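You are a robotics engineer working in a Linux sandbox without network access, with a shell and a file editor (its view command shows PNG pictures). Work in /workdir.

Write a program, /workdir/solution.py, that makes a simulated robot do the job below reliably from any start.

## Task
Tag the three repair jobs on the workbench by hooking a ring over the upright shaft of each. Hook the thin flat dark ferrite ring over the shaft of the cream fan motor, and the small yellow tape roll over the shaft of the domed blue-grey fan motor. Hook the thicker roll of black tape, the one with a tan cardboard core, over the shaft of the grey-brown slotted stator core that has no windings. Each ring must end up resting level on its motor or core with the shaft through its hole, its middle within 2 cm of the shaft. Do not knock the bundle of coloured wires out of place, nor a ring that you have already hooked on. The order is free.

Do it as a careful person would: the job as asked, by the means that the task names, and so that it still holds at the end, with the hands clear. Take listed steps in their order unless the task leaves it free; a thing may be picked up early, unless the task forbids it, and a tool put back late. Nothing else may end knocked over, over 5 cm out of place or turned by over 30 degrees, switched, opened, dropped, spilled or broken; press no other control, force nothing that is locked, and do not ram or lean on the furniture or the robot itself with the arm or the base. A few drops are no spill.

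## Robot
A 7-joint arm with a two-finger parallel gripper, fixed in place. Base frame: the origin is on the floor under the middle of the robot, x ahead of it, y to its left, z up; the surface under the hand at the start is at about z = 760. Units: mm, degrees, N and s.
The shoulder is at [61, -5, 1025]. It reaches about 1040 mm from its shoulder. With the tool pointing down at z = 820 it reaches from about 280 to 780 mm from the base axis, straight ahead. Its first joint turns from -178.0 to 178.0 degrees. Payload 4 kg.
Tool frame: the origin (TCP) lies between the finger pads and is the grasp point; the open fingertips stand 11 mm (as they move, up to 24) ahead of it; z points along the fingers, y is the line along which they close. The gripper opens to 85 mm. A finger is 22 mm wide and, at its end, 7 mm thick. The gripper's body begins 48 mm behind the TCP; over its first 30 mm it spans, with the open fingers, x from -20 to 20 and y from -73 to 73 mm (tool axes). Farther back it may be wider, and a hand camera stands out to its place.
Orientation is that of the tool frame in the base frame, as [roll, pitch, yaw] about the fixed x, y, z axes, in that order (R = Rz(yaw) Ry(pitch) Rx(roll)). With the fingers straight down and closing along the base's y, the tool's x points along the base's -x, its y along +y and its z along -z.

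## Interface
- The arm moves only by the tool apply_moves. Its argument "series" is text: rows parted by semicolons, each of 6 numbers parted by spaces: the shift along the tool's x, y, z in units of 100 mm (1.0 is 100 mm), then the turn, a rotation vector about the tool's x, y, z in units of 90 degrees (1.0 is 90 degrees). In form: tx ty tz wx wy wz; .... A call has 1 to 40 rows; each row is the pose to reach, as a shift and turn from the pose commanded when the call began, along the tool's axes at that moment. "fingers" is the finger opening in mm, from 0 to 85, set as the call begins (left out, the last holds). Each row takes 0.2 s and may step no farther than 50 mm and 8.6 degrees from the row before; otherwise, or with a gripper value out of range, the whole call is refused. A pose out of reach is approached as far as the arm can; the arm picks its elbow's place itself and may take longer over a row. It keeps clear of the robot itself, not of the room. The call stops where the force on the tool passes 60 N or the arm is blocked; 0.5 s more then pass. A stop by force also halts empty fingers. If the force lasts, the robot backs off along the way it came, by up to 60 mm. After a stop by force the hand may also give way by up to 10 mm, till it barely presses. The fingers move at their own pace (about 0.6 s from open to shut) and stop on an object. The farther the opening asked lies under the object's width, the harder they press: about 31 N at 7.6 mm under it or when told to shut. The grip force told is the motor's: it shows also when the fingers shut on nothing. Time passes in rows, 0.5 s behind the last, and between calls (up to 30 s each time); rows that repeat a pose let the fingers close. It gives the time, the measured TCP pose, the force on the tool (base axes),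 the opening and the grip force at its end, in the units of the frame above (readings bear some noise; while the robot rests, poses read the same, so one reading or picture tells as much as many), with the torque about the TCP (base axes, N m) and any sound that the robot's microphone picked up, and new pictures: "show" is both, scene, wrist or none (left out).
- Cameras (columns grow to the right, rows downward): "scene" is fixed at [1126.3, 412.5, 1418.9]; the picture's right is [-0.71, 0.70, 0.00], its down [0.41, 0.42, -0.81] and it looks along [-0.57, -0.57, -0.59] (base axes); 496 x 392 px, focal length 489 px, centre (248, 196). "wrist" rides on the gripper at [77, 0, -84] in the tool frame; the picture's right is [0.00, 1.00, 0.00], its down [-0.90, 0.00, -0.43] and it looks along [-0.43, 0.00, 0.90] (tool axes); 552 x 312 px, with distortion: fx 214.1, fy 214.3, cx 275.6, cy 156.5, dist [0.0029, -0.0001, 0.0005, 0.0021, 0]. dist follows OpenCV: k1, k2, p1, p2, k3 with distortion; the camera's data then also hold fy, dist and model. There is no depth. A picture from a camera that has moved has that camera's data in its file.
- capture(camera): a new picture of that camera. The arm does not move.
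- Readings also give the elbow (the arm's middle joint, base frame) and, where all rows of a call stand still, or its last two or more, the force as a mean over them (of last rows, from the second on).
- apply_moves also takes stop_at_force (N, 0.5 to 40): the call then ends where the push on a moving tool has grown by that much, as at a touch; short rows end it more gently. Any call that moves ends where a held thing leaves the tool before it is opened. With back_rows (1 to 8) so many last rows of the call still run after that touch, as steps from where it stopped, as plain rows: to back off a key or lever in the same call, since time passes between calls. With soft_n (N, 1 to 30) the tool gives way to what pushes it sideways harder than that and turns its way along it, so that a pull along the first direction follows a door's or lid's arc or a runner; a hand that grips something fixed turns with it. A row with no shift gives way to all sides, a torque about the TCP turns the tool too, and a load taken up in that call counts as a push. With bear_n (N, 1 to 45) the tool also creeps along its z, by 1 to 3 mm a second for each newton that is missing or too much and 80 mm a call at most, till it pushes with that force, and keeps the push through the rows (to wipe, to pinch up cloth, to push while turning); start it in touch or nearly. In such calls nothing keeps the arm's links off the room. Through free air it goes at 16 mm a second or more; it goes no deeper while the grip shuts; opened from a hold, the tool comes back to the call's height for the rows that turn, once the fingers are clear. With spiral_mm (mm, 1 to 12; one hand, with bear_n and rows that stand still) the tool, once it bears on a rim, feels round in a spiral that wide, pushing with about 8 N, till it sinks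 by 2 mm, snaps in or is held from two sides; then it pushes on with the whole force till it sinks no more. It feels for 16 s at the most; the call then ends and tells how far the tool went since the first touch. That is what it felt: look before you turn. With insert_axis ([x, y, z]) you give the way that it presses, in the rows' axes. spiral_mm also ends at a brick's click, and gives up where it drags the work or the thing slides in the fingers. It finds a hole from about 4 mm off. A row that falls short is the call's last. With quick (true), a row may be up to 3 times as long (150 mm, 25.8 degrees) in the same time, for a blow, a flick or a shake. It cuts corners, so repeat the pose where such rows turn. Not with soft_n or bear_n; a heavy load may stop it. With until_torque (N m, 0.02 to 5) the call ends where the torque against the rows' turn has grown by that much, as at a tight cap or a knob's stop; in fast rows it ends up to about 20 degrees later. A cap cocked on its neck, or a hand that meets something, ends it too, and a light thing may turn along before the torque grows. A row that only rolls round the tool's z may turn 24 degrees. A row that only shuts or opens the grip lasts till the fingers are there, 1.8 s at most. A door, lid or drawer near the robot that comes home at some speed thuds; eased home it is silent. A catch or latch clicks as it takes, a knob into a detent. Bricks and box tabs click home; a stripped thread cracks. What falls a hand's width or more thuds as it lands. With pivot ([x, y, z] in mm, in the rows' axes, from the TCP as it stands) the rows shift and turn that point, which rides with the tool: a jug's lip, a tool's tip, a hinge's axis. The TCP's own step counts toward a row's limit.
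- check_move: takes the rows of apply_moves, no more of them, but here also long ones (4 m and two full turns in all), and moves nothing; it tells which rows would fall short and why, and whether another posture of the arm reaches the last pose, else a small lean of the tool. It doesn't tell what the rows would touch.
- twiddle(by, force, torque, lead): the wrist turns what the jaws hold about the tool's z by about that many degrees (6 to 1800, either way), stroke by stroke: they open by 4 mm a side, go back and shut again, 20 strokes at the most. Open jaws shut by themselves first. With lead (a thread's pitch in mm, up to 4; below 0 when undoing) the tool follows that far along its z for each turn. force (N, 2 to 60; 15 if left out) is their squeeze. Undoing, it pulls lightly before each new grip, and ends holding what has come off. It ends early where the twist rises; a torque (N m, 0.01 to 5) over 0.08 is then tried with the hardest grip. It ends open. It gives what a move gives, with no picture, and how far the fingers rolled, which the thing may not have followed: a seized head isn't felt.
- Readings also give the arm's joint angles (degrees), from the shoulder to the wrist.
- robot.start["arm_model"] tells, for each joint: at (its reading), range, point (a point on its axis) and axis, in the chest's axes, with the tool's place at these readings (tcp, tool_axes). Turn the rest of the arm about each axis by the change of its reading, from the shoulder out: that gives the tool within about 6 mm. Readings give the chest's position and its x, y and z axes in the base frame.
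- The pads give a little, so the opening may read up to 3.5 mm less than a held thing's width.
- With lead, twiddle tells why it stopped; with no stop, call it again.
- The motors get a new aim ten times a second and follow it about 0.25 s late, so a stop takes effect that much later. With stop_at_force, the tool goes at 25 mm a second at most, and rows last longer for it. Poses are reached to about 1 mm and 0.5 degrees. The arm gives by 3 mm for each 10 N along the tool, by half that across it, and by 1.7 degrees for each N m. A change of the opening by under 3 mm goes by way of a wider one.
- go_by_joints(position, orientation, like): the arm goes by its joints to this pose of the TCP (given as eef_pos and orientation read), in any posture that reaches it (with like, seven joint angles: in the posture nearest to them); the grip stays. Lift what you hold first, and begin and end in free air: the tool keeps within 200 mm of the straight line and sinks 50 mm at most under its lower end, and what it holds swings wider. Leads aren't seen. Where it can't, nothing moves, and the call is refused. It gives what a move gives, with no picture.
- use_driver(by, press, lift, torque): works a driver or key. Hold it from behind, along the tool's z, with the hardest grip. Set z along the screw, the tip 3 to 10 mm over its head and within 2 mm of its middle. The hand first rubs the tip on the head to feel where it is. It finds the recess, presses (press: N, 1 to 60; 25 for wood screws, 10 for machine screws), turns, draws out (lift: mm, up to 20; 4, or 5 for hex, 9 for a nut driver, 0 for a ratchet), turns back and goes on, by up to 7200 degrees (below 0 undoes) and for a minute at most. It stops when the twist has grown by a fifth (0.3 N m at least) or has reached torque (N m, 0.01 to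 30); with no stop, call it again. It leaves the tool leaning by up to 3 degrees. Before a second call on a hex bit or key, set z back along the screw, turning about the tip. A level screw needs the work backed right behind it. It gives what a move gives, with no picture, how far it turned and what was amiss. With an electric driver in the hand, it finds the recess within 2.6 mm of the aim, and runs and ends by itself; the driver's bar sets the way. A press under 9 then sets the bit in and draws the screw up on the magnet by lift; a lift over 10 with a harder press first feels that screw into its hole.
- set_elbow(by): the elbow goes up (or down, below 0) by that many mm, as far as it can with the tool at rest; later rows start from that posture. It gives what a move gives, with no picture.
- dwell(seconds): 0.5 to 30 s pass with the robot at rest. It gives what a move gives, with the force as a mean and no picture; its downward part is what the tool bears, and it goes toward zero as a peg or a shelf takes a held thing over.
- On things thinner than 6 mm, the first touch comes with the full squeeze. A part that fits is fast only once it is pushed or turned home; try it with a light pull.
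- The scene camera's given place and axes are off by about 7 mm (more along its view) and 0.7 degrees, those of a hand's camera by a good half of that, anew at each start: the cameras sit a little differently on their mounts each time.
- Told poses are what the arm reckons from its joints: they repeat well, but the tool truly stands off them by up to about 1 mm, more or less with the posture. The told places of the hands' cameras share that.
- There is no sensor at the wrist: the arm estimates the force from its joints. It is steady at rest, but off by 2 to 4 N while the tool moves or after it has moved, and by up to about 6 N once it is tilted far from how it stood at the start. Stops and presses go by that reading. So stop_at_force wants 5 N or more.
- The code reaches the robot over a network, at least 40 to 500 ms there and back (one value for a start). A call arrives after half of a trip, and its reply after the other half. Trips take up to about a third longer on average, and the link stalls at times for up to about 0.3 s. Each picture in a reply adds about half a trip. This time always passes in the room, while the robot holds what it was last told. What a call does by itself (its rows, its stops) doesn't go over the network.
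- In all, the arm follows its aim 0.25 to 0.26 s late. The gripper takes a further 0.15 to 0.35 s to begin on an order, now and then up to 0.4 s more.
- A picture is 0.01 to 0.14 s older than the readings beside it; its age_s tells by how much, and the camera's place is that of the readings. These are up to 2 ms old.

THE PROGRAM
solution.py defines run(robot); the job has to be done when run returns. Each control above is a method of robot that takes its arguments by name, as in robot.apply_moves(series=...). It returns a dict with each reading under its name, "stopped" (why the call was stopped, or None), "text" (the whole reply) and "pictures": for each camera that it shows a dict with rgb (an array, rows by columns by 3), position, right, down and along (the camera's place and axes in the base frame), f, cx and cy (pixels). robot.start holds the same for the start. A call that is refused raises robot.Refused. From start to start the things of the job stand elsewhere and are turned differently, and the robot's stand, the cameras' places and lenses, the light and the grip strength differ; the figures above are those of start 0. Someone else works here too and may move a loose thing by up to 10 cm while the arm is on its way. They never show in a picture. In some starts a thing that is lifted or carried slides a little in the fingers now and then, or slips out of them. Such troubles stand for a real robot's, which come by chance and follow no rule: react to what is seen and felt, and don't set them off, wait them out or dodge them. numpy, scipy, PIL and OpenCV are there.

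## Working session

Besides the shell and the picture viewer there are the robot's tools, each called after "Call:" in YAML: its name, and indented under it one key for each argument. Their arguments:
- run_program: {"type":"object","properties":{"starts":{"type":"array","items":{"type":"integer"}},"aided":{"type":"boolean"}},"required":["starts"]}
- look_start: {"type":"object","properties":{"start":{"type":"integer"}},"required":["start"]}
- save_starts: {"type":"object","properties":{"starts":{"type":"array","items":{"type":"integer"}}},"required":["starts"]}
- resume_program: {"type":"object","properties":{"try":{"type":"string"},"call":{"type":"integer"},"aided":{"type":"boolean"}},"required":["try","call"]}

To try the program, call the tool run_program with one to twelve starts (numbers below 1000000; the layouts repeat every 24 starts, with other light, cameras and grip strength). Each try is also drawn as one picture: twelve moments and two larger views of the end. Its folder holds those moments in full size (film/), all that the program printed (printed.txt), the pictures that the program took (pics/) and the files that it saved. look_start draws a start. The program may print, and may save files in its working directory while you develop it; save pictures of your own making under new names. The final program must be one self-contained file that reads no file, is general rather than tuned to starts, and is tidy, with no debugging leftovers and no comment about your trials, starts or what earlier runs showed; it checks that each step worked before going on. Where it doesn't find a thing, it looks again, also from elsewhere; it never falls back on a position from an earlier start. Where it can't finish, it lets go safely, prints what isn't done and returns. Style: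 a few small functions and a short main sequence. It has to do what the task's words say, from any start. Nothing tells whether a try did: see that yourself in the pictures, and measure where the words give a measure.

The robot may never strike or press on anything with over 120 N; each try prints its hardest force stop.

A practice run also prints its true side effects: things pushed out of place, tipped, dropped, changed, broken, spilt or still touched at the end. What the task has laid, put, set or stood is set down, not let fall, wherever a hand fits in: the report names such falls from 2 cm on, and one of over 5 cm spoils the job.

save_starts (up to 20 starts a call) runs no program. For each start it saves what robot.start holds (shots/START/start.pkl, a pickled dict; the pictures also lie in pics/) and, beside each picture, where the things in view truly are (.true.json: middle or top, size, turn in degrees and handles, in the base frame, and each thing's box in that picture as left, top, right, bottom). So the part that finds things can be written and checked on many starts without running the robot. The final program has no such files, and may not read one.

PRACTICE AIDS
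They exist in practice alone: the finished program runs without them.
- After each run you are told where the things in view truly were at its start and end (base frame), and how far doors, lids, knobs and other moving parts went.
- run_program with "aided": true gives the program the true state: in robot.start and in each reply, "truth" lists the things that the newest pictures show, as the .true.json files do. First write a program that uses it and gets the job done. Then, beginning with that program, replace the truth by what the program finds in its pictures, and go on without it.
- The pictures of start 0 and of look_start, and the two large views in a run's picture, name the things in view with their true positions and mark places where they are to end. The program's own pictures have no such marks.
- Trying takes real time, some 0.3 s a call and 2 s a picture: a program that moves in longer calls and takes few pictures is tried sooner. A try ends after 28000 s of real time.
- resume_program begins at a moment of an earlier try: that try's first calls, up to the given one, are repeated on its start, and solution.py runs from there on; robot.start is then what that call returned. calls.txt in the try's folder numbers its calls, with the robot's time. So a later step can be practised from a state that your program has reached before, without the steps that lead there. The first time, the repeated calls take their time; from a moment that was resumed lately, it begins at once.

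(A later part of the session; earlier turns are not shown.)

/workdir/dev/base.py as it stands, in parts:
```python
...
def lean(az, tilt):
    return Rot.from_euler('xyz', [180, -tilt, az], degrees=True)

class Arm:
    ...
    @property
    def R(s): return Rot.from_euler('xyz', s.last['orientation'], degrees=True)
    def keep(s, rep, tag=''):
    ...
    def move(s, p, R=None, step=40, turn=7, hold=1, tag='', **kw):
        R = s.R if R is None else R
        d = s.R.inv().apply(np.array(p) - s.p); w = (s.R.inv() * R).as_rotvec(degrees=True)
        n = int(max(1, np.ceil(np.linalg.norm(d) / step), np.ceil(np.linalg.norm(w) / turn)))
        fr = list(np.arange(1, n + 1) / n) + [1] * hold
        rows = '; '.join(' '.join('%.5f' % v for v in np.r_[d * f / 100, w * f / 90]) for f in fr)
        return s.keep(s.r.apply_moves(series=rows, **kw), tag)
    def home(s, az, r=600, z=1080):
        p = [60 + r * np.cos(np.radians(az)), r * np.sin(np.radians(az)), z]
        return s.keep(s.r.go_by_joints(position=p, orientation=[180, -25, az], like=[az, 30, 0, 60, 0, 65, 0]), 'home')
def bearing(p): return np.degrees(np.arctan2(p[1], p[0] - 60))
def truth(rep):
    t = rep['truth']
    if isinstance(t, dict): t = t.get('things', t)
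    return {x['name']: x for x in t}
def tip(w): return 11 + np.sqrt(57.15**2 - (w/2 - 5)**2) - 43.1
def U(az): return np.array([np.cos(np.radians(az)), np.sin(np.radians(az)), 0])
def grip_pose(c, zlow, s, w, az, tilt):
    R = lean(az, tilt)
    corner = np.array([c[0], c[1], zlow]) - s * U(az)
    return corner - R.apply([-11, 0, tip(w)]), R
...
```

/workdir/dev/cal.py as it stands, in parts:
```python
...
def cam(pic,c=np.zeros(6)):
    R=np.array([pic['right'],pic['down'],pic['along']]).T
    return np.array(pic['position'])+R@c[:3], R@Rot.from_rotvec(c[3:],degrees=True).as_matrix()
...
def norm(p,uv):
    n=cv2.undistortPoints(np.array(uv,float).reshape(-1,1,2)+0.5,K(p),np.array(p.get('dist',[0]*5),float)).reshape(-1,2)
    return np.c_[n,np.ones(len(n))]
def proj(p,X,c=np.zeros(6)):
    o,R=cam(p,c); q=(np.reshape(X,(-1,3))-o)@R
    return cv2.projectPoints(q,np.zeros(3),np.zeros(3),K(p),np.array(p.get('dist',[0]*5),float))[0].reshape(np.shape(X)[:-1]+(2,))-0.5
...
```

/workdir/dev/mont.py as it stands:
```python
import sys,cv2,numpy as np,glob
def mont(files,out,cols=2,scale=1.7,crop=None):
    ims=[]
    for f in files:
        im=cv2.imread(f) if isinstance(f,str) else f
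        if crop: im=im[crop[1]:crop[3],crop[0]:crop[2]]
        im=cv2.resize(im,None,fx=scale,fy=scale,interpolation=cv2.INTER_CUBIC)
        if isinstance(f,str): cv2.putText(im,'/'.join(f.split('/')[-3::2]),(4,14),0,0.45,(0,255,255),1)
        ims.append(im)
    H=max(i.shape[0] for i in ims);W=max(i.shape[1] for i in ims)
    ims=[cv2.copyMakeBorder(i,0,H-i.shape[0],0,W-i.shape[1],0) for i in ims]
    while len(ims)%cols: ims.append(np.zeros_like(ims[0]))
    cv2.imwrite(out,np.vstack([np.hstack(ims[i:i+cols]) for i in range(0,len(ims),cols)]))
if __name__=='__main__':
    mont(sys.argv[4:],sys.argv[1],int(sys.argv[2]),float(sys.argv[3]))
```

```bash
cd /workdir; cat > dev/pr.sh <<'E'
sed -E "s/ q \[.*//; s/'size': \[[^]]*\], //; s/the force on the tool changed.*/FORCE/; s/'name': //; s/'moves.*'now'/now/" $1/printed.txt
E
sh dev/pr.sh runs/005_start0 | sed -n 17,200p | head -66; python3 - <<'E'
import pickle,cv2,numpy as np,sys
sys.path.insert(0,'dev')
from mont import mont
L=pickle.load(open('runs/005_start0/log.pkl','rb'))
print([(i,l['tag']) for i,l in enumerate(L)])
g=lambda i,c='wrist':L[i]['pictures'][c]['rgb'][:,:,::-1]
mont([g(i) for i in (17,19,23,26,28,29,31,33,35,38,40,41)],'v/a.png',4,1.5,(110,40,440,312))
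E
```

```text
 [752.2  54.7 949.9] [179.9, -25.2, 2.8] F [1.0, 2.0, -0.3] w 85.3 0.0 None
 [640.1 -87.9 950.8] [179.9, -10.0, 0.2] F [1.4, 0.4, -0.1] w 72.1 0.0 None
pre insulating tape [638.5 -86.4 845.5] [179.9, -9.9, 0.3] F [0.4, -0.5, -0.3] w 72.1 0.1 None
down [648.8 -87.1 789.1] [179.9, -9.9, -0.2] F [1.2, 1.5, 1.4] w 72.1 0.1 None
at [649.3 -87.4 786.3] [-179.7, -10.3, -0.3] F [2.0, -0.1, 0.7] w 72.4 0.0 None
   TRUE {'insulating tape', 'centre': [650.0, -87.0, 773.0], 'yaw': 18.0, 'tilt': 0, 'foot_top_z': [763.0, 782.0]}
shut [649.7 -87.3 786.7] [-179.7, -10.3, -0.3] F [0.8, -0.4, 0.3] w 60.8 29.2 None
   TRUE {'insulating tape', 'centre': [650.0, -87.0, 773.0], 'yaw': 18.0, 'tilt': 0, 'foot_top_z': [763.0, 782.0]}
lift [639.1 -86.9 845.5] [-179.8, -9.9, 0.2] F [-1.4, -0.8, -0.4] w 60.8 29.4 None
   TRUE {'insulating tape', 'centre': [639.0, -87.0, 831.0], 'yaw': 18.0, 'tilt': 0, 'foot_top_z': [822.0, 841.0]}
 [640.  -86.1 959.6] [179.8, -9.9, -0.1] F [-0.8, -0.3, -0.8] w 59.9 27.5 None
over [638.9  99.5 948.8] [-179.9, -10.2, 9.9] F [1.2, 0.4, -0.8] w 59.9 27.1 None
   TRUE {'insulating tape', 'centre': [638.0, 100.0, 931.0], 'yaw': 25.0, 'tilt': 3, 'foot_top_z': [920.0, 942.0]}
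over [640.5  99.8 928.8] [179.8, -9.7, 10.0] F [-1.6, -0.1, -0.6] w 59.9 27.6 None
   TRUE {'insulating tape', 'centre': [640.0, 100.0, 911.0], 'yaw': 25.0, 'tilt': 2, 'foot_top_z': [900.0, 922.0]}
seat [639.9 100.  876.6] [-179.9, -10.2, 10.4] F [-0.8, -0.8, 2.0] w 59.9 27.5 stopped in row 21: FORCE
   TRUE {'insulating tape', 'centre': [639.0, 100.0, 859.0], 'yaw': 25.0, 'tilt': 3, 'foot_top_z': [847.0, 870.0]}
   TRUE {'grey motor shaft', 'centre': [810.0, -96.0, 870.0], now: 0.1, 'shut_open': [0.0, 360.0]}
bottom at [640.11328459 100.26280272 852.89861936]
open [639.9 100.  876.6] [-179.9, -10.2, 10.4] F [-0.3, -0.5, 0.9] w 72.1 0.1 None
   TRUE {'insulating tape', 'centre': [640.0, 100.0, 857.0], 'yaw': 25.0, 'tilt': 0, 'foot_top_z': [848.0, 867.0]}
away [631.3  98.6 925.9] [-179.8, -10.2, 9.9] F [0.2, 1.7, -2.7] w 72.1 0.1 None
   TRUE {'insulating tape', 'centre': [640.0, 100.0, 857.0], 'yaw': 25.0, 'tilt': 0, 'foot_top_z': [848.0, 867.0]}
 [631.6  98.8 950.3] [179.9, -10.0, 9.9] F [1.2, 0.4, -0.4] w 72.1 0.0 None
 [870.8 -14.8 948.2] [179.9, -29.6, -0.1] F [1.9, 2.2, 0.4] w 53.2 0.0 None
pre yellow tape roll [872.  -13.7 865.5] [-179.7, -30.1, -0.2] F [2.7, 0.1, -1.1] w 53.2 0.1 None
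down [899.6 -13.7 816.2] [179.9, -30.4, 0.0] F [0.7, -1.6, 0.7] w 53.2 0.0 None
at [901.1 -14.2 812.6] [179.9, -29.6, 0.0] F [-0.4, -0.3, -0.6] w 53.2 0.1 None
   TRUE {'yellow tape roll', 'centre': [910.0, -14.0, 788.0], 'yaw': 90.0, 'tilt': 1, 'foot_top_z': [772.0, 803.0]}
shut [900.9 -14.4 812.7] [-180.0, -29.6, -0.1] F [-0.3, -0.4, -0.7] w 43.2 31.0 None
   TRUE {'yellow tape roll', 'centre': [910.0, -14.0, 788.0], 'yaw': 90.0, 'tilt': 1, 'foot_top_z': [772.0, 803.0]}
lift [871. -14. 865.] [179.9, -29.9, 0.5] F [-0.1, 0.0, -0.6] w 43.2 30.7 None
   TRUE {'yellow tape roll', 'centre': [880.0, -14.0, 840.0], 'yaw': 91.0, 'tilt': 1, 'foot_top_z': [825.0, 856.0]}
 [870.6 -14.3 960.8] [-179.7, -30.2, -0.2] F [-1.4, 1.1, -0.3] w 43.2 30.3 None
over [794.5 -68.8 965.6] [180.0, -30.4, -55.0] F [1.3, -0.7, 0.8] w 43.2 30.8 None
   TRUE {'yellow tape roll', 'centre': [800.0, -76.0, 940.0], 'yaw': 35.0, 'tilt': 1, 'foot_top_z': [925.0, 956.0]}
over [794.2 -70.3 945. ] [179.9, -29.9, -54.9] F [0.9, -2.5, -1.1] w 43.2 30.5 None
   TRUE {'yellow tape roll', 'centre': [799.0, -78.0, 920.0], 'yaw': 35.0, 'tilt': 1, 'foot_top_z': [904.0, 936.0]}
seat [794.8 -70.7 898.7] [-179.9, -30.4, -55.0] F [1.2, -0.9, 2.8] w 43.2 30.9 stopped in row 18: FORCE
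   TRUE {'yellow tape roll', 'centre': [800.0, -78.0, 874.0], 'yaw': 35.0, 'tilt': 1, 'foot_top_z': [858.0, 889.0]}
   TRUE {'grey motor shaft', 'centre': [810.0, -96.0, 870.0], now: 0.6, 'shut_open': [0.0, 360.0]}
bottom at [800.74203133 -78.33967402 858.13169162]
open [794.  -69.6 899. ] [-180.0, -30.1, -55.0] F [-1.1, -1.7, -0.4] w 52.9 0.1 None
   TRUE {'yellow tape roll', 'centre': [800.0, -78.0, 871.0], 'yaw': 35.0, 'tilt': 3, 'foot_top_z': [855.0, 887.0]}
away [779.7 -49.  943.2] [-179.9, -29.9, -55.3] F [3.3, -1.3, -0.8] w 52.9 0.2 None
   TRUE {'yellow tape roll', 'centre': [800.0, -78.0, 871.0], 'yaw': 35.0, 'tilt': 3, 'foot_top_z': [855.0, 887.0]}
 [779.6 -49.1 949.6] [-179.8, -29.8, -55.3] F [0.9, -1.0, -2.3] w 52.9 0.0 None
 [792.1  61.7 949.4] [179.8, -21.9, -57.8] F [0.3, 0.1, 0.1] w 72.9 0.0 None
pre ferrite ring [791.2  60.8 840.8] [-179.9, -22.2, -58.0] F [0.6, 0.8, -0.1] w 72.9 0.2 None
down [803.4  43.2 787.6] [-179.9, -22.1, -58.1] F [-0.3, -0.7, 0.6] w 72.9 0.1 None
at [803.4  42.3 785.7] [-180.0, -21.6, -58.0] F [-0.5, 1.0, -0.8] w 72.9 0.1 None
   TRUE {'ferrite ring', 'centre': [805.0, 40.0, 767.0], 'yaw': 90.0, 'tilt': 0, 'foot_top_z': [763.0, 771.0]}
shut [803.4  42.5 786.1] [-180.0, -21.6, -58.0] F [-0.7, 0.8, -0.8] w 62.9 30.5 None
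   TRUE {'ferrite ring', 'centre': [805.0, 40.0, 767.0], 'yaw': 90.0, 'tilt': 0, 'foot_top_z': [763.0, 771.0]}
lift [792.1  61.4 840.5] [179.9, -22.0, -58.1] F [1.0, -1.7, -1.7] w 62.9 30.8 None
   TRUE {'ferrite ring', 'centre': [793.0, 59.0, 822.0], 'yaw': 90.0, 'tilt': 0, 'foot_top_z': [817.0, 826.0]}
 [790.5  62.4 960.9] [-180.0, -22.1, -58.0] F [0.2, -1.8, 0.0] w 62.9 31.1 None
over [ 825.7 -246.8  948.2] [179.8, -21.9, -17.9] F [-0.8, 1.2, -2.2] w 62.4 31.3 None
   TRUE {'ferrite ring', 'centre': [828.0, -247.0, 929.0], 'yaw': 133.0, 'tilt': 1, 'foot_top_z': [924.0, 933.0]}
over [ 825.1 -245.1  927.7] [-179.7, -22.1, -18.1] F [0.8, -0.1, -1.8] w 62.4 31.3 None
   TRUE {'ferrite ring', 'centre': [827.0, -246.0, 907.0], 'yaw': 134.0, 'tilt': 3, 'foot_top_z': [901.0, 913.0]}
seat [ 826.1 -246.5  889.5] [179.7, -22.4, -17.9] F [1.3, -0.6, 1.5] w 62.4 30.4 stopped in row 16: FORCE
   TRUE {'ferrite ring', 'centre': [828.0, -247.0, 869.0], 'yaw': 134.0, 'tilt': 3, 'foot_top_z': [863.0, 874.0]}
   TRUE {'grey motor shaft', 'centre': [810.0, -96.0, 870.0], now: 0.3, 'shut_open': [0.0, 360.0]}
bottom at [ 829.20444811 -247.59318871  866.44382208]
open [ 825.4 -246.4  889.2] [180.0, -21.9, -18.0] F [1.1, 0.2, -1.0] w 73.7 0.0 None
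[(0, 'st grey fan motor'), (1, 'st grey fan motor'), (2, 'st grey fan motor'), (3, 'st grey fan motor'), (4, 'st grey fan motor'), (5, 'st yellow tape roll'), (6, 'st yellow tape roll'), (7, 'st yellow tape roll'), (8, 'st yellow tape roll'), (9, 'st yellow tape roll'), (10, 'st ferrite ring'), (11, 'st ferrite ring'), (12, 'st ferrite ring'), (13, 'st ferrite ring'), (14, 'st ferrite ring'), (15, 'pre insulating tape'), (16, 'at'), (17, 'shut'), (18, 'lift'), (19, 'over'), (20, 'over'), (21, 'seat'), (22, 'open'), (23, 'away'), (24, 'pre yellow tape roll'), (25, 'at'), (26, 'shut'), (27, 'lift'), (28, 'over'), (29, 'over'), (30, 'seat'), (31, 'open'), (32, 'away'), (33, 'pre ferrite ring'), (34, 'at'), (35, 'shut'), (36, 'lift'), (37, 'over'), (38, 'over'), (39, 'seat'), (40, 'open'), (41, 'away')]
```

View /workdir/v/a.png

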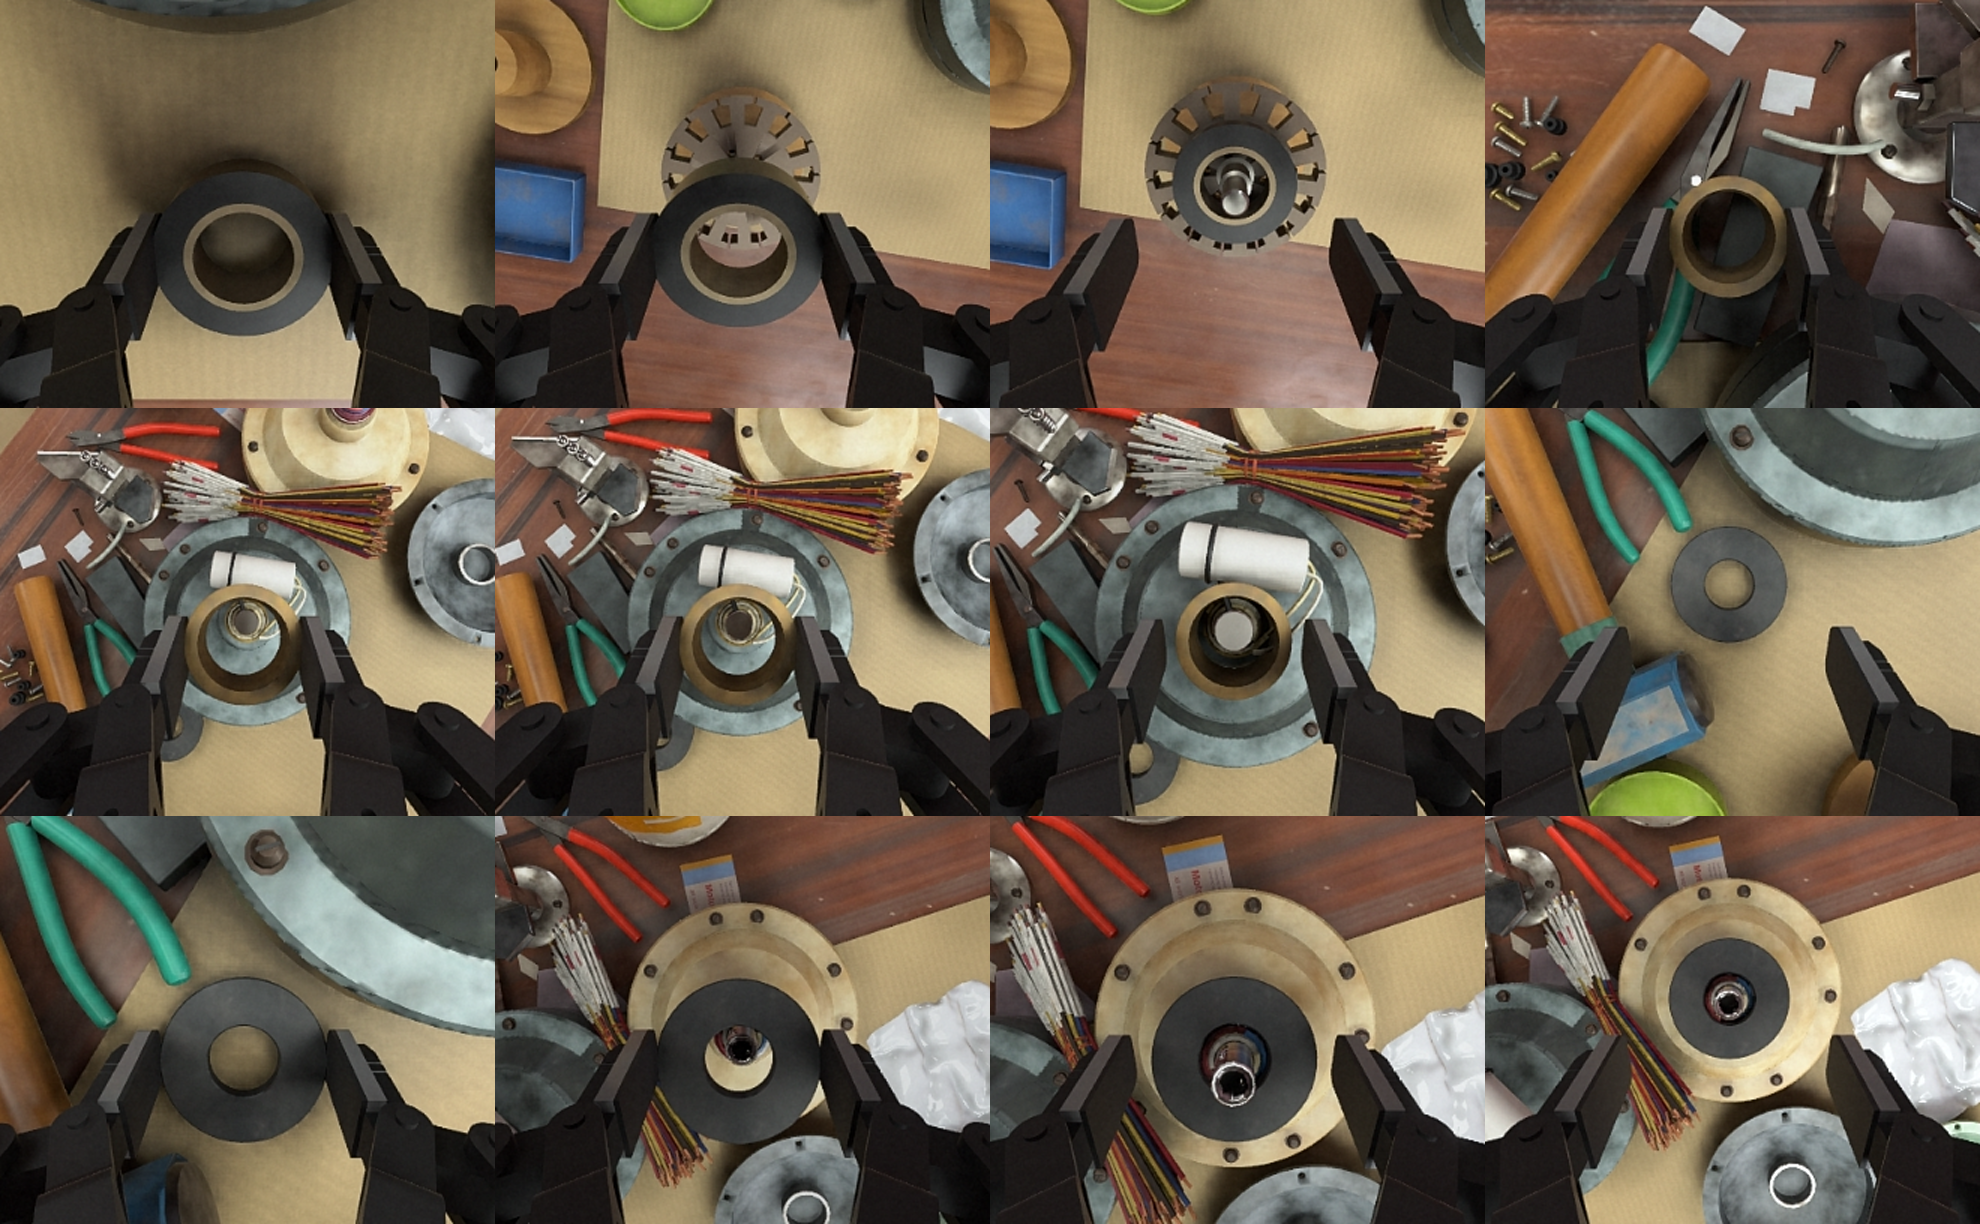

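```bash
cd /workdir; cat > dev/hm.py <<'E'
import sys; sys.path.insert(0,'dev')
from cal import *
from scipy import ndimage as ni
L=pickle.load(open('runs/005_start0/log.pkl','rb'))
pics=[l['pictures']['wrist'] for l in L]
c=np.load('dev/c004.npy')
def fastproj(p,X):
    o,R=cam(p,c); q=(X-o)@R; x,y=q[...,0]/q[...,2],q[...,1]/q[...,2]
    k1,k2,p1,p2,_=p['dist']; r2=x*x+y*y; g=1+k1*r2+k2*r2*r2
    return (p['f']*(x*g+2*p1*x*y+p2*(r2+2*x*x))+p['cx']-.5).astype('f4'),(p['fy']*(y*g+p1*(r2+2*y*y)+2*p2*x*y)+p['cy']-.5).astype('f4')
def handmask(shape=(312,552)):
    m=np.zeros(shape,'u1')
    poly=np.array([[170,186],[194,186],[199,225],[172,290],[164,312],[0,312],[0,290],[45,260],[110,245]])
    cv2.fillPoly(m,[poly,np.c_[551-poly[:,0],poly[:,1]]],1)
    return cv2.dilate(m,np.ones((9,9)))
def sweep(ref,others,zs=np.arange(754,904,2.5)):
    H,W=ref['rgb'].shape[:2]
    uv=np.stack(np.meshgrid(np.arange(W),np.arange(H)),-1).reshape(-1,2)
    o,R=cam(ref,c); d=(norm(ref,uv)@R.T).reshape(H,W,3).astype('f4')
    hm=handmask()
    def prep(p):
        g=cv2.GaussianBlur(np.log(p['rgb'].astype('f4')+20),(0,0),.7); g=g-0.8*cv2.GaussianBlur(g,(0,0),4); g[hm>0]=np.nan; return g
    g0=prep(ref); gs=[prep(p) for p in others]
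    C=[]
    for z in zs:
        X=o+d*((z-o[2])/d[...,2:])
        cs=[]
        for p,g in zip(others,gs):
            e=np.abs(cv2.remap(g,*fastproj(p,X),cv2.INTER_LINEAR,borderValue=(np.nan,)*3)-g0).sum(2)
            cs.append(cv2.blur(np.minimum(np.nan_to_num(e,nan=.15),.2),(3,3)))
        cs=np.sort(cs,0); C.append(cs[:2].mean(0))
    C=np.array(C).transpose(1,2,0)
    S=np.zeros_like(C)
    for ax in (0,1):
        for sg in (1,-1):
            A=np.moveaxis(C,ax,0)[::sg]; B=np.moveaxis(S,ax,0)[::sg]; prev=A[0]
            for i in range(len(A)):
                m=prev.min(1,keepdims=True)
                prev=A[i]+np.minimum(np.minimum(prev,ni.minimum_filter1d(prev,3,axis=1)+.03),m+.35)-m
                B[i]+=prev
    Z=zs[S.argmin(2)]; Z[hm>0]=750
    return Z,o+d*((Z[...,None]-o[2])/d[...,2:])
if __name__=='__main__':
    out=[]
    for k in (0,5,10):
        t=time.time(); Z,X=sweep(pics[k],pics[k+1:k+5]); print(time.time()-t)
        out.append(np.hstack([pics[k]['rgb'][:,:,::-1],cv2.applyColorMap(np.clip((Z-750)*1.7,0,255).astype('u1'),cv2.COLORMAP_TURBO)]))
    cv2.imwrite('v/a.png',cv2.resize(np.vstack(out),None,fx=1.4,fy=1.4))
E
python3 dev/hm.py
```

```text
5.847388982772827
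5.197507381439209
5.0409064292907715
```

View /workdir/v/a.png

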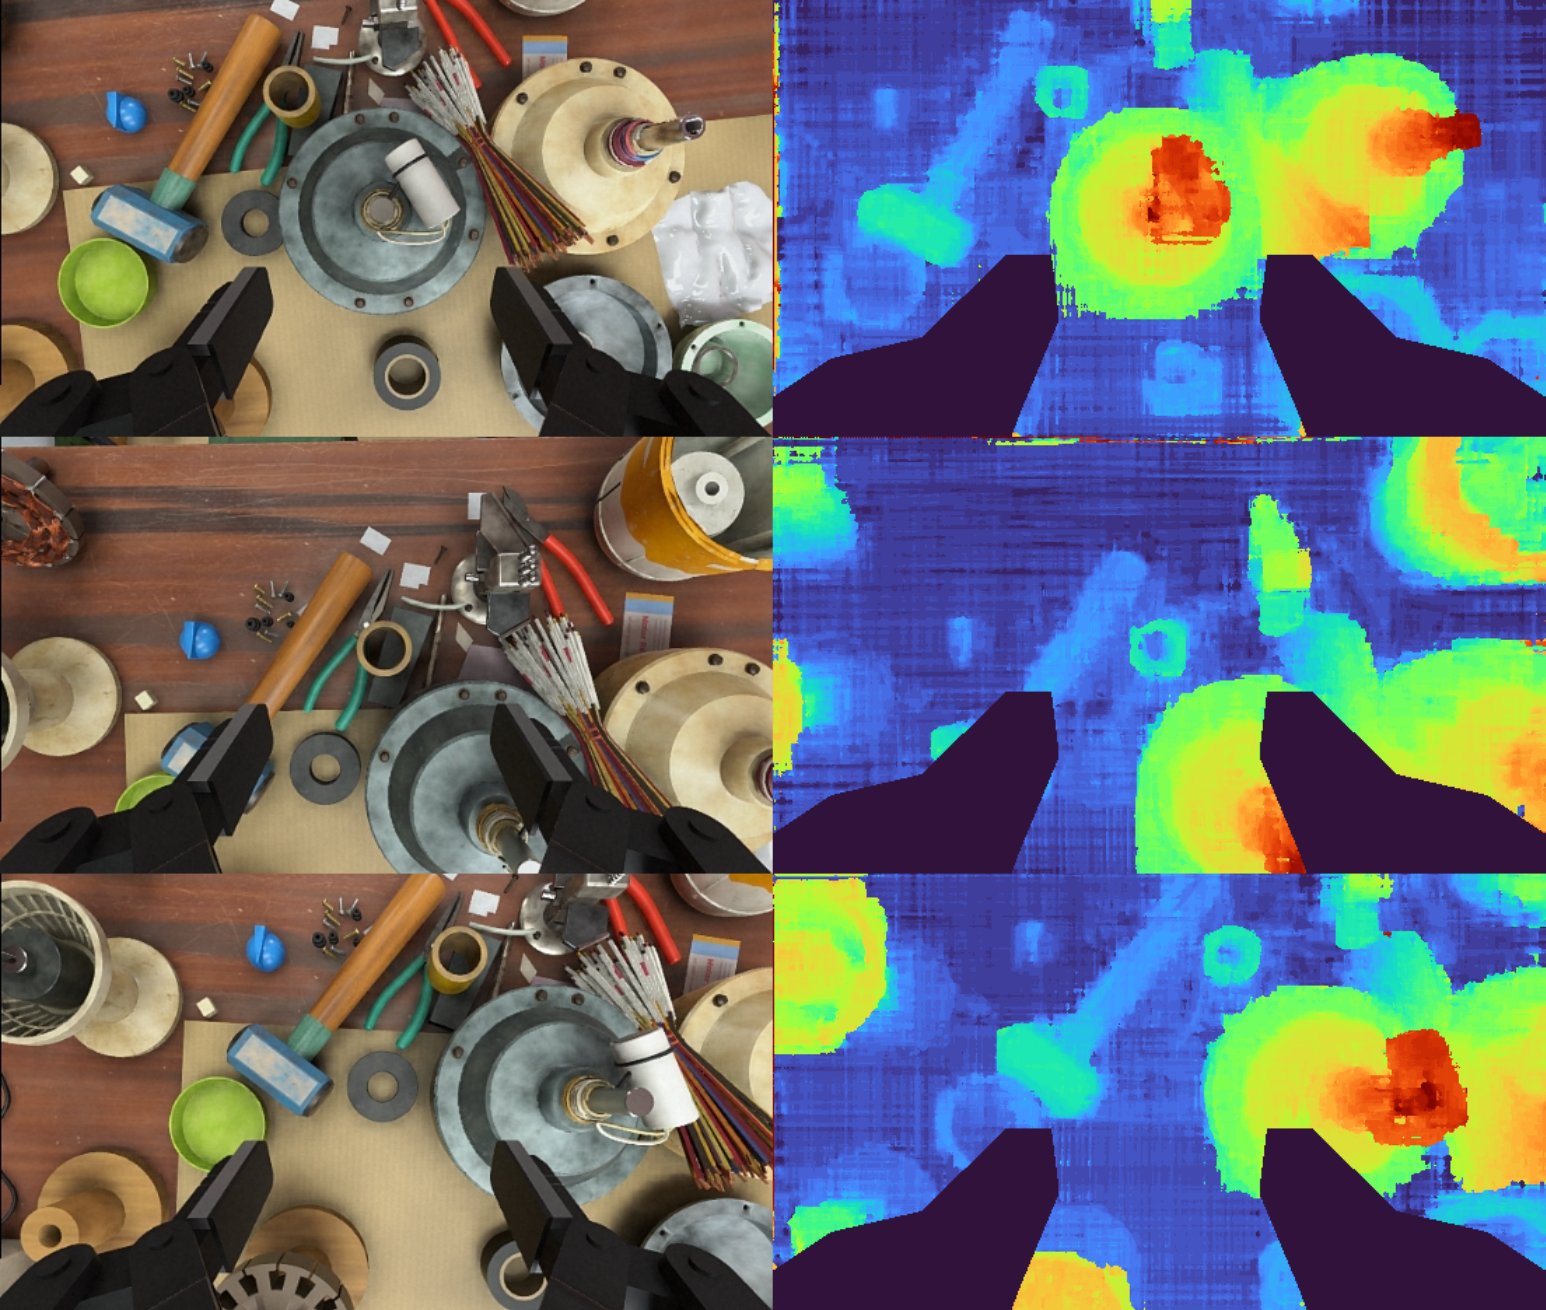

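```bash
cd /workdir; cat dev/base.py > solution.py; cat >> solution.py <<'E'
def run(robot):
    a = Arm(robot)
    T = truth(robot.start)
    g = np.array(T['grey fan motor']['centre'])
    a.home(bearing(g))
    def chk(p, R):
        d = a.R.inv().apply(np.array(p) - a.p); w = (a.R.inv() * R).as_rotvec(degrees=True)
        r = robot.check_move(series=' '.join('%.5f' % v for v in np.r_[d / 100, w / 90]))
        return r
    c = T['ferrite ring']['centre']
    for az, t in ((-73, 20), (-73, 14), (-73, 12), (-73, 11), (-73, 10), (-73, 8), (-120, 20), (-125, 20), (-130, 20), (-135, 20)):
        p, R = grip_pose(c, 764, 6, 63, az, t)
        w = p - R.apply([0, 0, 309.5]) - [60, 0, 1025]
        r = chk(p, R)
        print(az, t, np.linalg.norm(w).round(1), r['text'][:260].replace('\n', ' | '), list(r))
    s = robot.start['pictures']['scene']
    al, dn, rt = s['along'], s['down'], s['right']
    p = s['position'] + 330 * al + 60 * dn
    az = np.degrees(np.arctan2(al[1], al[0]))
    R = lean(az + 180, 25)
    a.move([400, -500, 1150], lean(-50, 25))
    a.move(p, R, show='scene', tag='open')
    a.move(p, R, hold=4, fingers=60, show='scene', tag='60')
    a.move(p, R * Rot.from_euler('z', -80, degrees=True), hold=4, fingers=60, show='scene', tag='side')
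E
```

```text
(no output)
```

Call:
run_program:
  starts: [14]
  aided: true

```text
start 14: the program ran to its end; ended at 18 s after 15 calls; force stops 0; side effects: none; picture: runs/006_start14/film.png
truly, at the start (base frame, mm): ferrite ring middle [290.0, -755.0, 767.0], turned 0.0 degrees; cream fan motor middle [3.0, -778.0, 809.0], turned 0.0 degrees; yellow tape roll middle [236.0, -860.0, 788.0], turned 0.0 degrees; grey fan motor middle [169.0, -752.0, 809.0], turned 0.0 degrees; insulating tape middle [171.0, -567.0, 772.0], turned 169.0 degrees; bare stator core middle [350.0, -590.0, 830.0], turned 0.0 degrees; lead wire bundle middle [88.0, -798.0, 816.0], turned -72.0 degrees; green motor cover middle [-125.0, -575.0, 778.0], turned 0.0 degrees; grey motor cover middle [5.0, -603.0, 778.0], turned 0.0 degrees
truly, at the end (base frame, mm): ferrite ring middle [290.0, -755.0, 767.0], turned 0.0 degrees; cream fan motor middle [3.0, -778.0, 809.0], turned 0.0 degrees; yellow tape roll middle [236.0, -860.0, 788.0], turned 0.0 degrees; grey fan motor middle [169.0, -752.0, 809.0], turned 0.0 degrees; insulating tape middle [171.0, -567.0, 772.0], turned 169.0 degrees; bare stator core middle [350.0, -590.0, 830.0], turned 0.0 degrees; lead wire bundle middle [88.0, -798.0, 816.0], turned -72.0 degrees; clear light bulb middle [745.0, -520.0, 871.0], turned 0.0 degrees; test board switch middle [645.0, -521.0, 816.0], turned to -0.0 degrees (shut 0.0, open 44.0); blue screw tray middle [535.0, -505.0, 771.0], turned 0.0 degrees; wooden stator holder middle [535.0, -630.0, 785.0], turned 0.0 degrees
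truly, parts that move: grey motor shaft turns from 0 (shut) to 360 (open) degrees: 0.1 at the start, 0.1 to 0.1 on the way, 0.1 at the end; cream motor shaft turns from 0 (shut) to 360 (open) degrees: -0 at the start, -0 to -0 on the way, -0 at the end; test board switch turns from 0 (shut) to 44 (open) degrees: -0 at the start, -0 to -0 on the way, -0 at the end
home [ 146.5 -593.4 1079.8] [-180.0, -25.0, -81.7] F [-0.3, 2.2, 1.7] w 85.3 0.0 None q [-85.0, 22.4, -4.7, 77.5, 2.5, 55.1, -1.6]
-73 20 683.3 every row is in reach ['stopped', 'text', 'every row is in reach', 'truth', 'pictures']
-73 14 717.1 every row is in reach ['stopped', 'text', 'every row is in reach', 'truth', 'pictures']
-73 12 728.5 every row is in reach ['stopped', 'text', 'every row is in reach', 'truth', 'pictures']
-73 11 734.2 every row is in reach ['stopped', 'text', 'every row is in reach', 'truth', 'pictures']
-73 10 739.9 every row is in reach ['stopped', 'text', 'every row is in reach', 'truth', 'pictures']
-73 8 751.3 would fall short: row 1 (row 1: joint 4 at its end (1 is at the shoulder); short by 21.0 mm and 1.0 degrees; no clear posture reaches the last pose from here; it does with the tool turned by [-14.0, -4.0, 0.0] degrees about the base axes) ['stopped', 'text', 'would fall short', 'truth', 'pictures']
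-120 20 721.7 every row is in reach ['stopped', 'text', 'every row is in reach', 'truth', 'pictures']
-125 20 729.5 every row is in reach ['stopped', 'text', 'every row is in reach', 'truth', 'pictures']
-130 20 737.8 every row is in reach ['stopped', 'text', 'every row is in reach', 'truth', 'pictures']
-135 20 746.4 would fall short: row 1 (row 1: joint 4 at its end (1 is at the shoulder); short by 12.0 mm and 2.0 degrees; no clear posture reaches the last pose from here; it does with the tool turned by [-10.0, -10.0, 5.0] degrees about the base axes) ['stopped', 'text', 'would fall short', 'truth', 'pictures']
 [ 400.1 -500.3 1150.1] [179.9, -25.0, -50.0] F [-0.6, 1.7, 0.9] w 85.3 0.1 None q [-66.5, 23.4, -15.3, 63.9, 5.0, 68.4, 2.8]
open [ 552.5 -463.  1171.1] [179.8, -25.1, 6.4] F [0.9, 3.4, 0.2] w 85.3 0.1 None q [-53.7, 53.6, -27.4, 3.7, 4.2, 107.7, 48.3]
60 [ 553.6 -461.5 1172. ] [179.7, -25.2, 6.8] F [0.7, 2.2, 0.9] w 60.1 0.2 None q [-53.5, 53.7, -27.5, 3.2, 4.2, 108.0, 48.6]
side [ 558.8 -459.1 1171. ] [172.1, -25.2, 26.2] F [0.2, 0.9, 1.0] w 60.1 0.0 None q [-53.2, 55.0, -38.6, 1.4, 14.0, 108.5, 65.7]
```

```bash
cd /workdir; cat > dev/gv.py <<'E'
import sys; sys.path.insert(0,'dev')
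from cal import *
L=pickle.load(open('runs/006_start14/log.pkl','rb'))
out=[]
for l in L[:2]:
    p=l['pictures']['scene']; R=Rot.from_euler('xyz',l['orientation'],degrees=True); P=np.array(l['eef_pos'])
    ys=np.arange(-110,110,.3); zs=np.arange(-160,40,.3)
    X=np.stack([np.zeros((len(zs),len(ys))),*np.meshgrid(ys,zs)],-1)
    uv=proj(p,R.apply(X.reshape(-1,3))+P).reshape(len(zs),len(ys),2).astype('f4')
    im=cv2.remap(p['rgb'][:,:,::-1],uv[...,0],uv[...,1],cv2.INTER_CUBIC); im=(255*(im/255)**.6).astype('u1')
    for y in range(-100,110,20): cv2.line(im,(int((y+110)/.3),0),(int((y+110)/.3),999),(0,255,0),1); cv2.putText(im,str(y),(int((y+110)/.3),12),0,.4,(0,255,255))
    for z in range(-160,40,20): cv2.line(im,(0,int((z+160)/.3)),(999,int((z+160)/.3)),(0,255,0),1); cv2.putText(im,str(z),(0,int((z+160)/.3)),0,.4,(0,255,255))
    out.append(im)
cv2.imwrite('v/a.png',np.hstack(out))
E
python3 dev/gv.py
```

```text
(no output)
```

View /workdir/v/a.png

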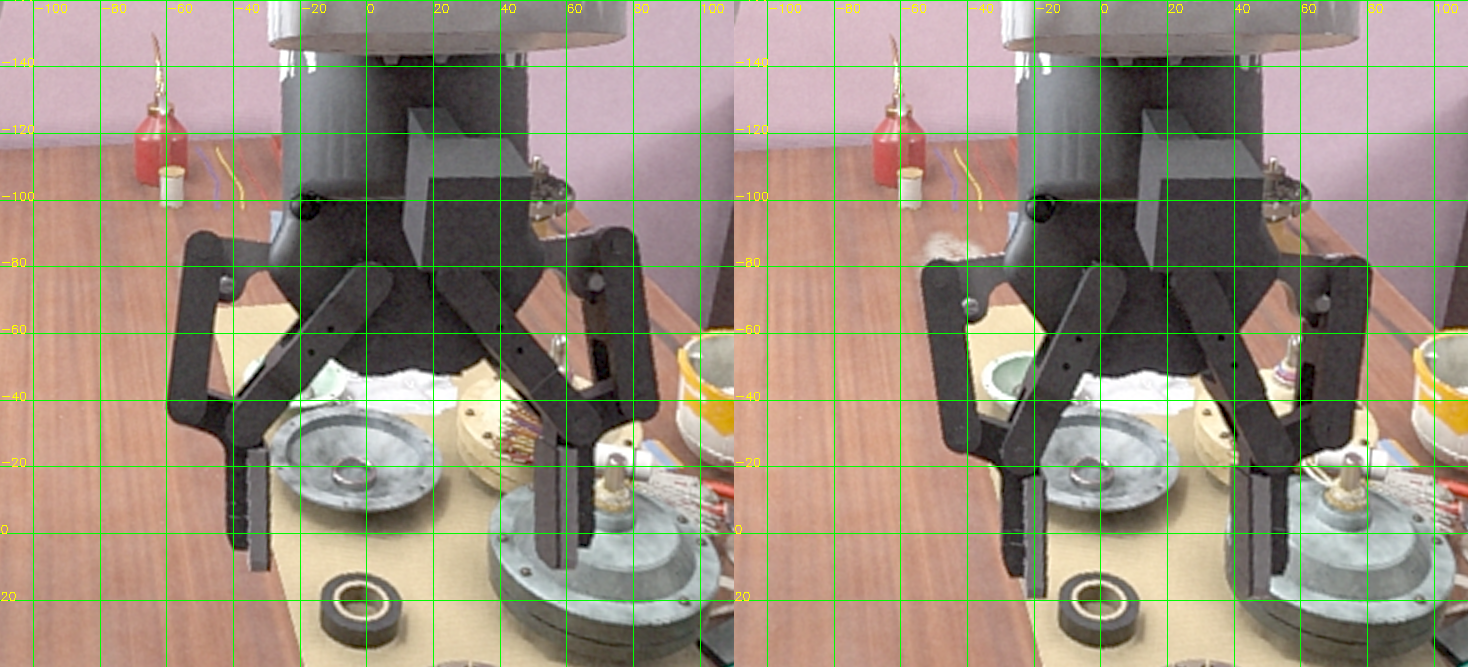

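```bash
cd /workdir; cat > dev/clr.py <<'E'
import sys; sys.path.insert(0,'dev')
from hm import *
from base import *
def hand(w):
    t=tip(w); P=[]
    def box(x,y0,y1,z):
        for xx in np.linspace(-x,x,5):
            for yy in np.linspace(y0,y1,3): P.extend([[xx,yy,z],[xx,-yy,z]])
    box(11,w/2,w/2+7,t)
    for b in np.arange(6,46,6.5): box(11 if b<35 else 17,w/2,w/2+14+(b-6)*.42,t-b)
    for z in np.arange(t-50,-90,-8): box(19,0,min(w/2+31+(t-50-z)*.15,70),z)
    for z in np.arange(-80,-220,-10):
        r=39 if z>-140 else 50
        P.extend([[r*np.cos(a),r*np.sin(a),z] for a in np.arange(0,6.28,.3)])
    return np.array(P)
Z,X=sweep(pics[10],pics[11:15])
c0=np.array([805,40.4]); N=300
ij=np.round(X[...,:2]-c0+N/2).astype(int).reshape(-1,2); ok=(ij>=0).all(1)&(ij<N).all(1)
Hm=np.full((N,N),750.); np.maximum.at(Hm,tuple(ij[ok].T),ni.median_filter(Z,3).ravel()[ok]); Hm=ni.grey_closing(Hm,3)
yy,xx=np.meshgrid(np.arange(N)-N/2,np.arange(N)-N/2); Hm[np.hypot(xx,yy)<35]=750
cv2.imwrite('v/a.png',cv2.resize(cv2.applyColorMap(np.clip((Hm[::-1,::-1]-750)*2.5,0,255).astype('u1'),cv2.COLORMAP_TURBO),None,fx=2.5,fy=2.5))
zs=np.arange(770,910,2.)
D=np.array([ni.distance_transform_edt(Hm<z)-ni.distance_transform_edt(Hm>=z) for z in zs])
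def clear(p,R,w):
    Q=R.apply(hand(w))+p; m=99
    for back in (0,10,20,30,45):
        q=Q+R.apply([0,0,-back]); q=q[q[:,2]<905]
        m=min(m,ni.map_coordinates(D,[(q[:,2]-770)/2,q[:,0]-c0[0]+N/2,q[:,1]-c0[1]+N/2],order=1,mode='nearest').min())
    return m
sh={'A(805,40)':(-745,-40),'B(-109)':(-695,109),'C(241)':(-695,-241),'D(291)':(-695,-291),'E(341)':(-695,-341),'F14':(-755,-230)}
print('az   '+' '.join('%14d'%t for t in (5,10,15,20,25,30,35)))
for az in range(-100,101,10):
    row=[]
    for t in (5,10,15,20,25,30,35):
        p,R=grip_pose(c0,764,6,63,az,t); w=p-R.apply([0,0,309.5])
        r=''.join(k[0] if np.linalg.norm(w-[*(c0+v),1025])<728 else '.' for k,v in sh.items())
        row.append('%7.1f %s'%(clear(p,R,71),r))
    print('%4d '%az+' '.join(row))
E
python3 dev/clr.py
```

```text
az                5             10             15             20             25             30             35
-100    -1.4 .B....    -1.1 .B....     0.5 .B....     1.7 .B....     2.4 .B....     6.1 .B....     8.6 ......
 -90     1.3 .B....     1.7 .B....     2.5 .B....     3.3 .B....     9.1 .B....    10.6 .B....    10.6 .B....
 -80     7.7 .B....     8.1 .B....     8.7 .B....     9.5 .B....    12.7 .B....    12.5 .B....    10.3 .B....
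 -70     8.8 .B....     9.2 .B....     9.9 .B....     9.8 AB....     9.7 AB....     9.6 AB....     7.7 AB....
 -60     2.4 .B....     5.9 AB....     6.9 ABC...     7.7 ABC...     6.8 ABC...     5.9 ABC...     2.6 ABC...
 -50    -6.4 .B....    -1.6 ABC...     0.7 ABC...     3.1 ABC...     3.6 ABCD..     1.0 ABCD..    -2.0 ABCD..
 -40   -16.4 .BC...   -12.5 ABC...    -7.8 ABCD..    -3.5 ABCD..    -2.5 ABCD.F    -4.4 ABCDEF    -9.4 ABCDEF
 -30   -16.9 .BC...   -16.8 ABCD..   -14.8 ABCD..   -11.3 ABCDEF    -9.3 ABCDEF   -12.8 ABCDEF   -19.1 ABCDEF
 -20   -23.2 ABC...   -21.1 ABCD..   -19.3 ABCDE.   -17.7 ABCDEF   -15.3 ABCDEF   -14.7 ABCDEF   -15.9 ABCDEF
 -10   -26.4 ABC...   -26.5 ABCD..   -23.7 ABCDEF   -21.3 ABCDEF   -20.0 ABCDEF   -18.8 ABCDEF   -16.7 ABCDEF
   0   -25.6 ABC...   -25.4 ABCD..   -25.3 ABCDEF   -24.3 ABCDEF   -23.1 ABCDEF   -22.5 ABCDEF   -21.6 ABCDEF
  10   -25.5 ABC...   -26.6 ABCDE.   -25.1 ABCDEF   -26.3 ABCDEF   -25.7 ABCDEF   -25.8 ABCDEF   -25.1 ABCDEF
  20   -26.2 ABC...   -27.9 ABCDE.   -26.9 ABCDEF   -27.4 ABCDEF   -27.8 ABCDEF   -27.1 ABCDEF   -28.1 ABCDEF
  30   -21.9 .BC...   -24.9 ABCDE.   -27.5 ABCDEF   -28.3 ABCDEF   -27.6 ABCDEF   -28.2 ABCDEF   -28.8 ABCDEF
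  40   -16.0 .BC...   -19.5 ABCDE.   -23.1 ABCDEF   -27.1 ABCDEF   -29.8 ABCDEF   -30.3 ABCDEF   -30.8 ABCDEF
  50    -5.2 .BC...    -9.0 ABCD..   -13.0 ABCDEF   -18.8 ABCDEF   -23.9 ABCDEF   -29.3 ABCDEF   -32.4 ABCDEF
  60    -1.1 .BC...    -2.3 ABCD..    -5.7 ABCDE.   -10.9 ABCDEF   -15.2 ABCDEF   -19.7 ABCDEF   -26.3 ABCDEF
  70    -0.0 .BC...     0.4 .BCD..     0.7 ABCDE.    -3.0 ABCDE.    -7.6 ABCDEF    -8.9 ABCDEF   -13.9 ABCDEF
  80     3.5 .BC...     3.3 .BC...     3.0 .BCD..     2.3 .BCDE.     1.6 .BCDE.    -8.7 ABCDE.   -12.8 ABCDEF
  90    10.4 .B....     9.7 .BC...     9.0 .BC...     5.7 ..CD..     1.9 ..CDE.    -8.3 ..CDE.   -14.8 ..CDE.
 100     9.0 .B....    10.5 .B....    10.5 ......     6.7 ......     1.2 ..C...    -7.7 ......   -17.7 ......
```

View /workdir/v/a.png

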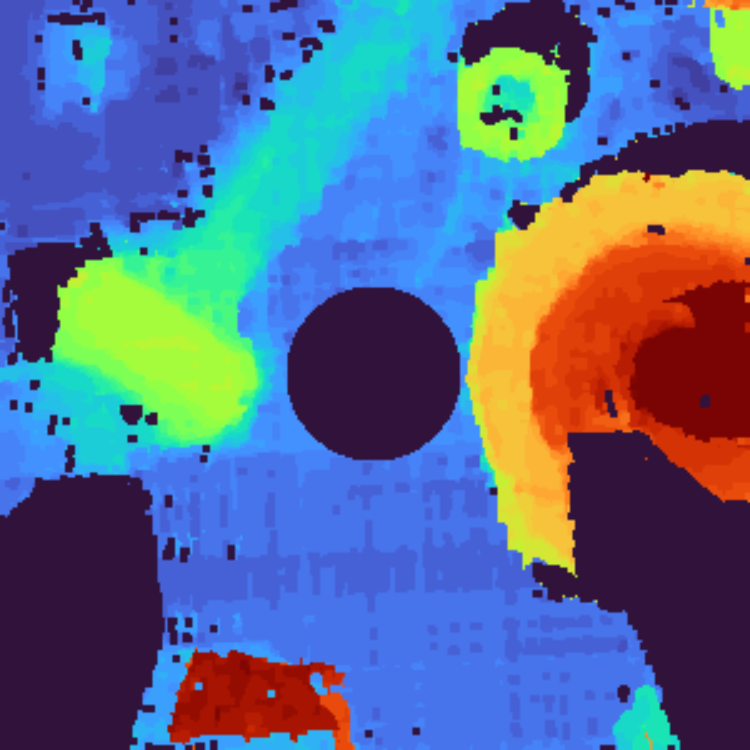

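```bash
cd /workdir; cat dev/base.py > solution.py; cat >> solution.py <<'E'
def reachable(p, R, lim=715):
    w = np.array(p, float) - R.apply([0, 0, 309.5]) - [60, 0, 1025]
    r = np.hypot(*w[:2]); m = np.sqrt(lim**2 - w[2]**2)
    return np.array(p, float) - np.r_[w[:2] / r * max(0, r - m), 0]
def run(robot):
    a = Arm(robot)
    T = truth(robot.start)
    c = (np.array(T['bare stator core']['centre']) + np.array(T['cream fan motor']['centre']) + np.array(T['grey fan motor']['centre'])) / 3
    b = bearing(c)
    a.home(b, r=560, z=1060)
    for ahead, side, daz, tilt, z in ((-40, 0, 0, 25, 1050), (-40, 110, -25, 25, 1020), (-190, 60, 15, 48, 1020), (-190, -60, -15, 48, 1020), (-40, -110, 25, 25, 1020), (0, 0, 0, 5, 1000), (40, 0, 0, 25, 1000)):
        R = lean(b + daz, tilt)
        p = c + ahead * U(b) + side * U(b + 90); p[2] = z
        a.move(reachable(p, R), R, hold=2, show='wrist', tag='survey')
    for n in ('ferrite ring', 'yellow tape roll'):
        c = np.array(T[n]['centre']); b = bearing(c); R = lean(b, 25)
        for ahead, side in ((-35, 0), (-55, 35), (-55, -35), (-100, 20), (-125, -15)):
            p = c + ahead * U(b) + side * U(b + 90); p[2] = 935
            a.move(reachable(p, R), R, hold=2, show='wrist', tag=n)
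E
```

```text
(no output)
```

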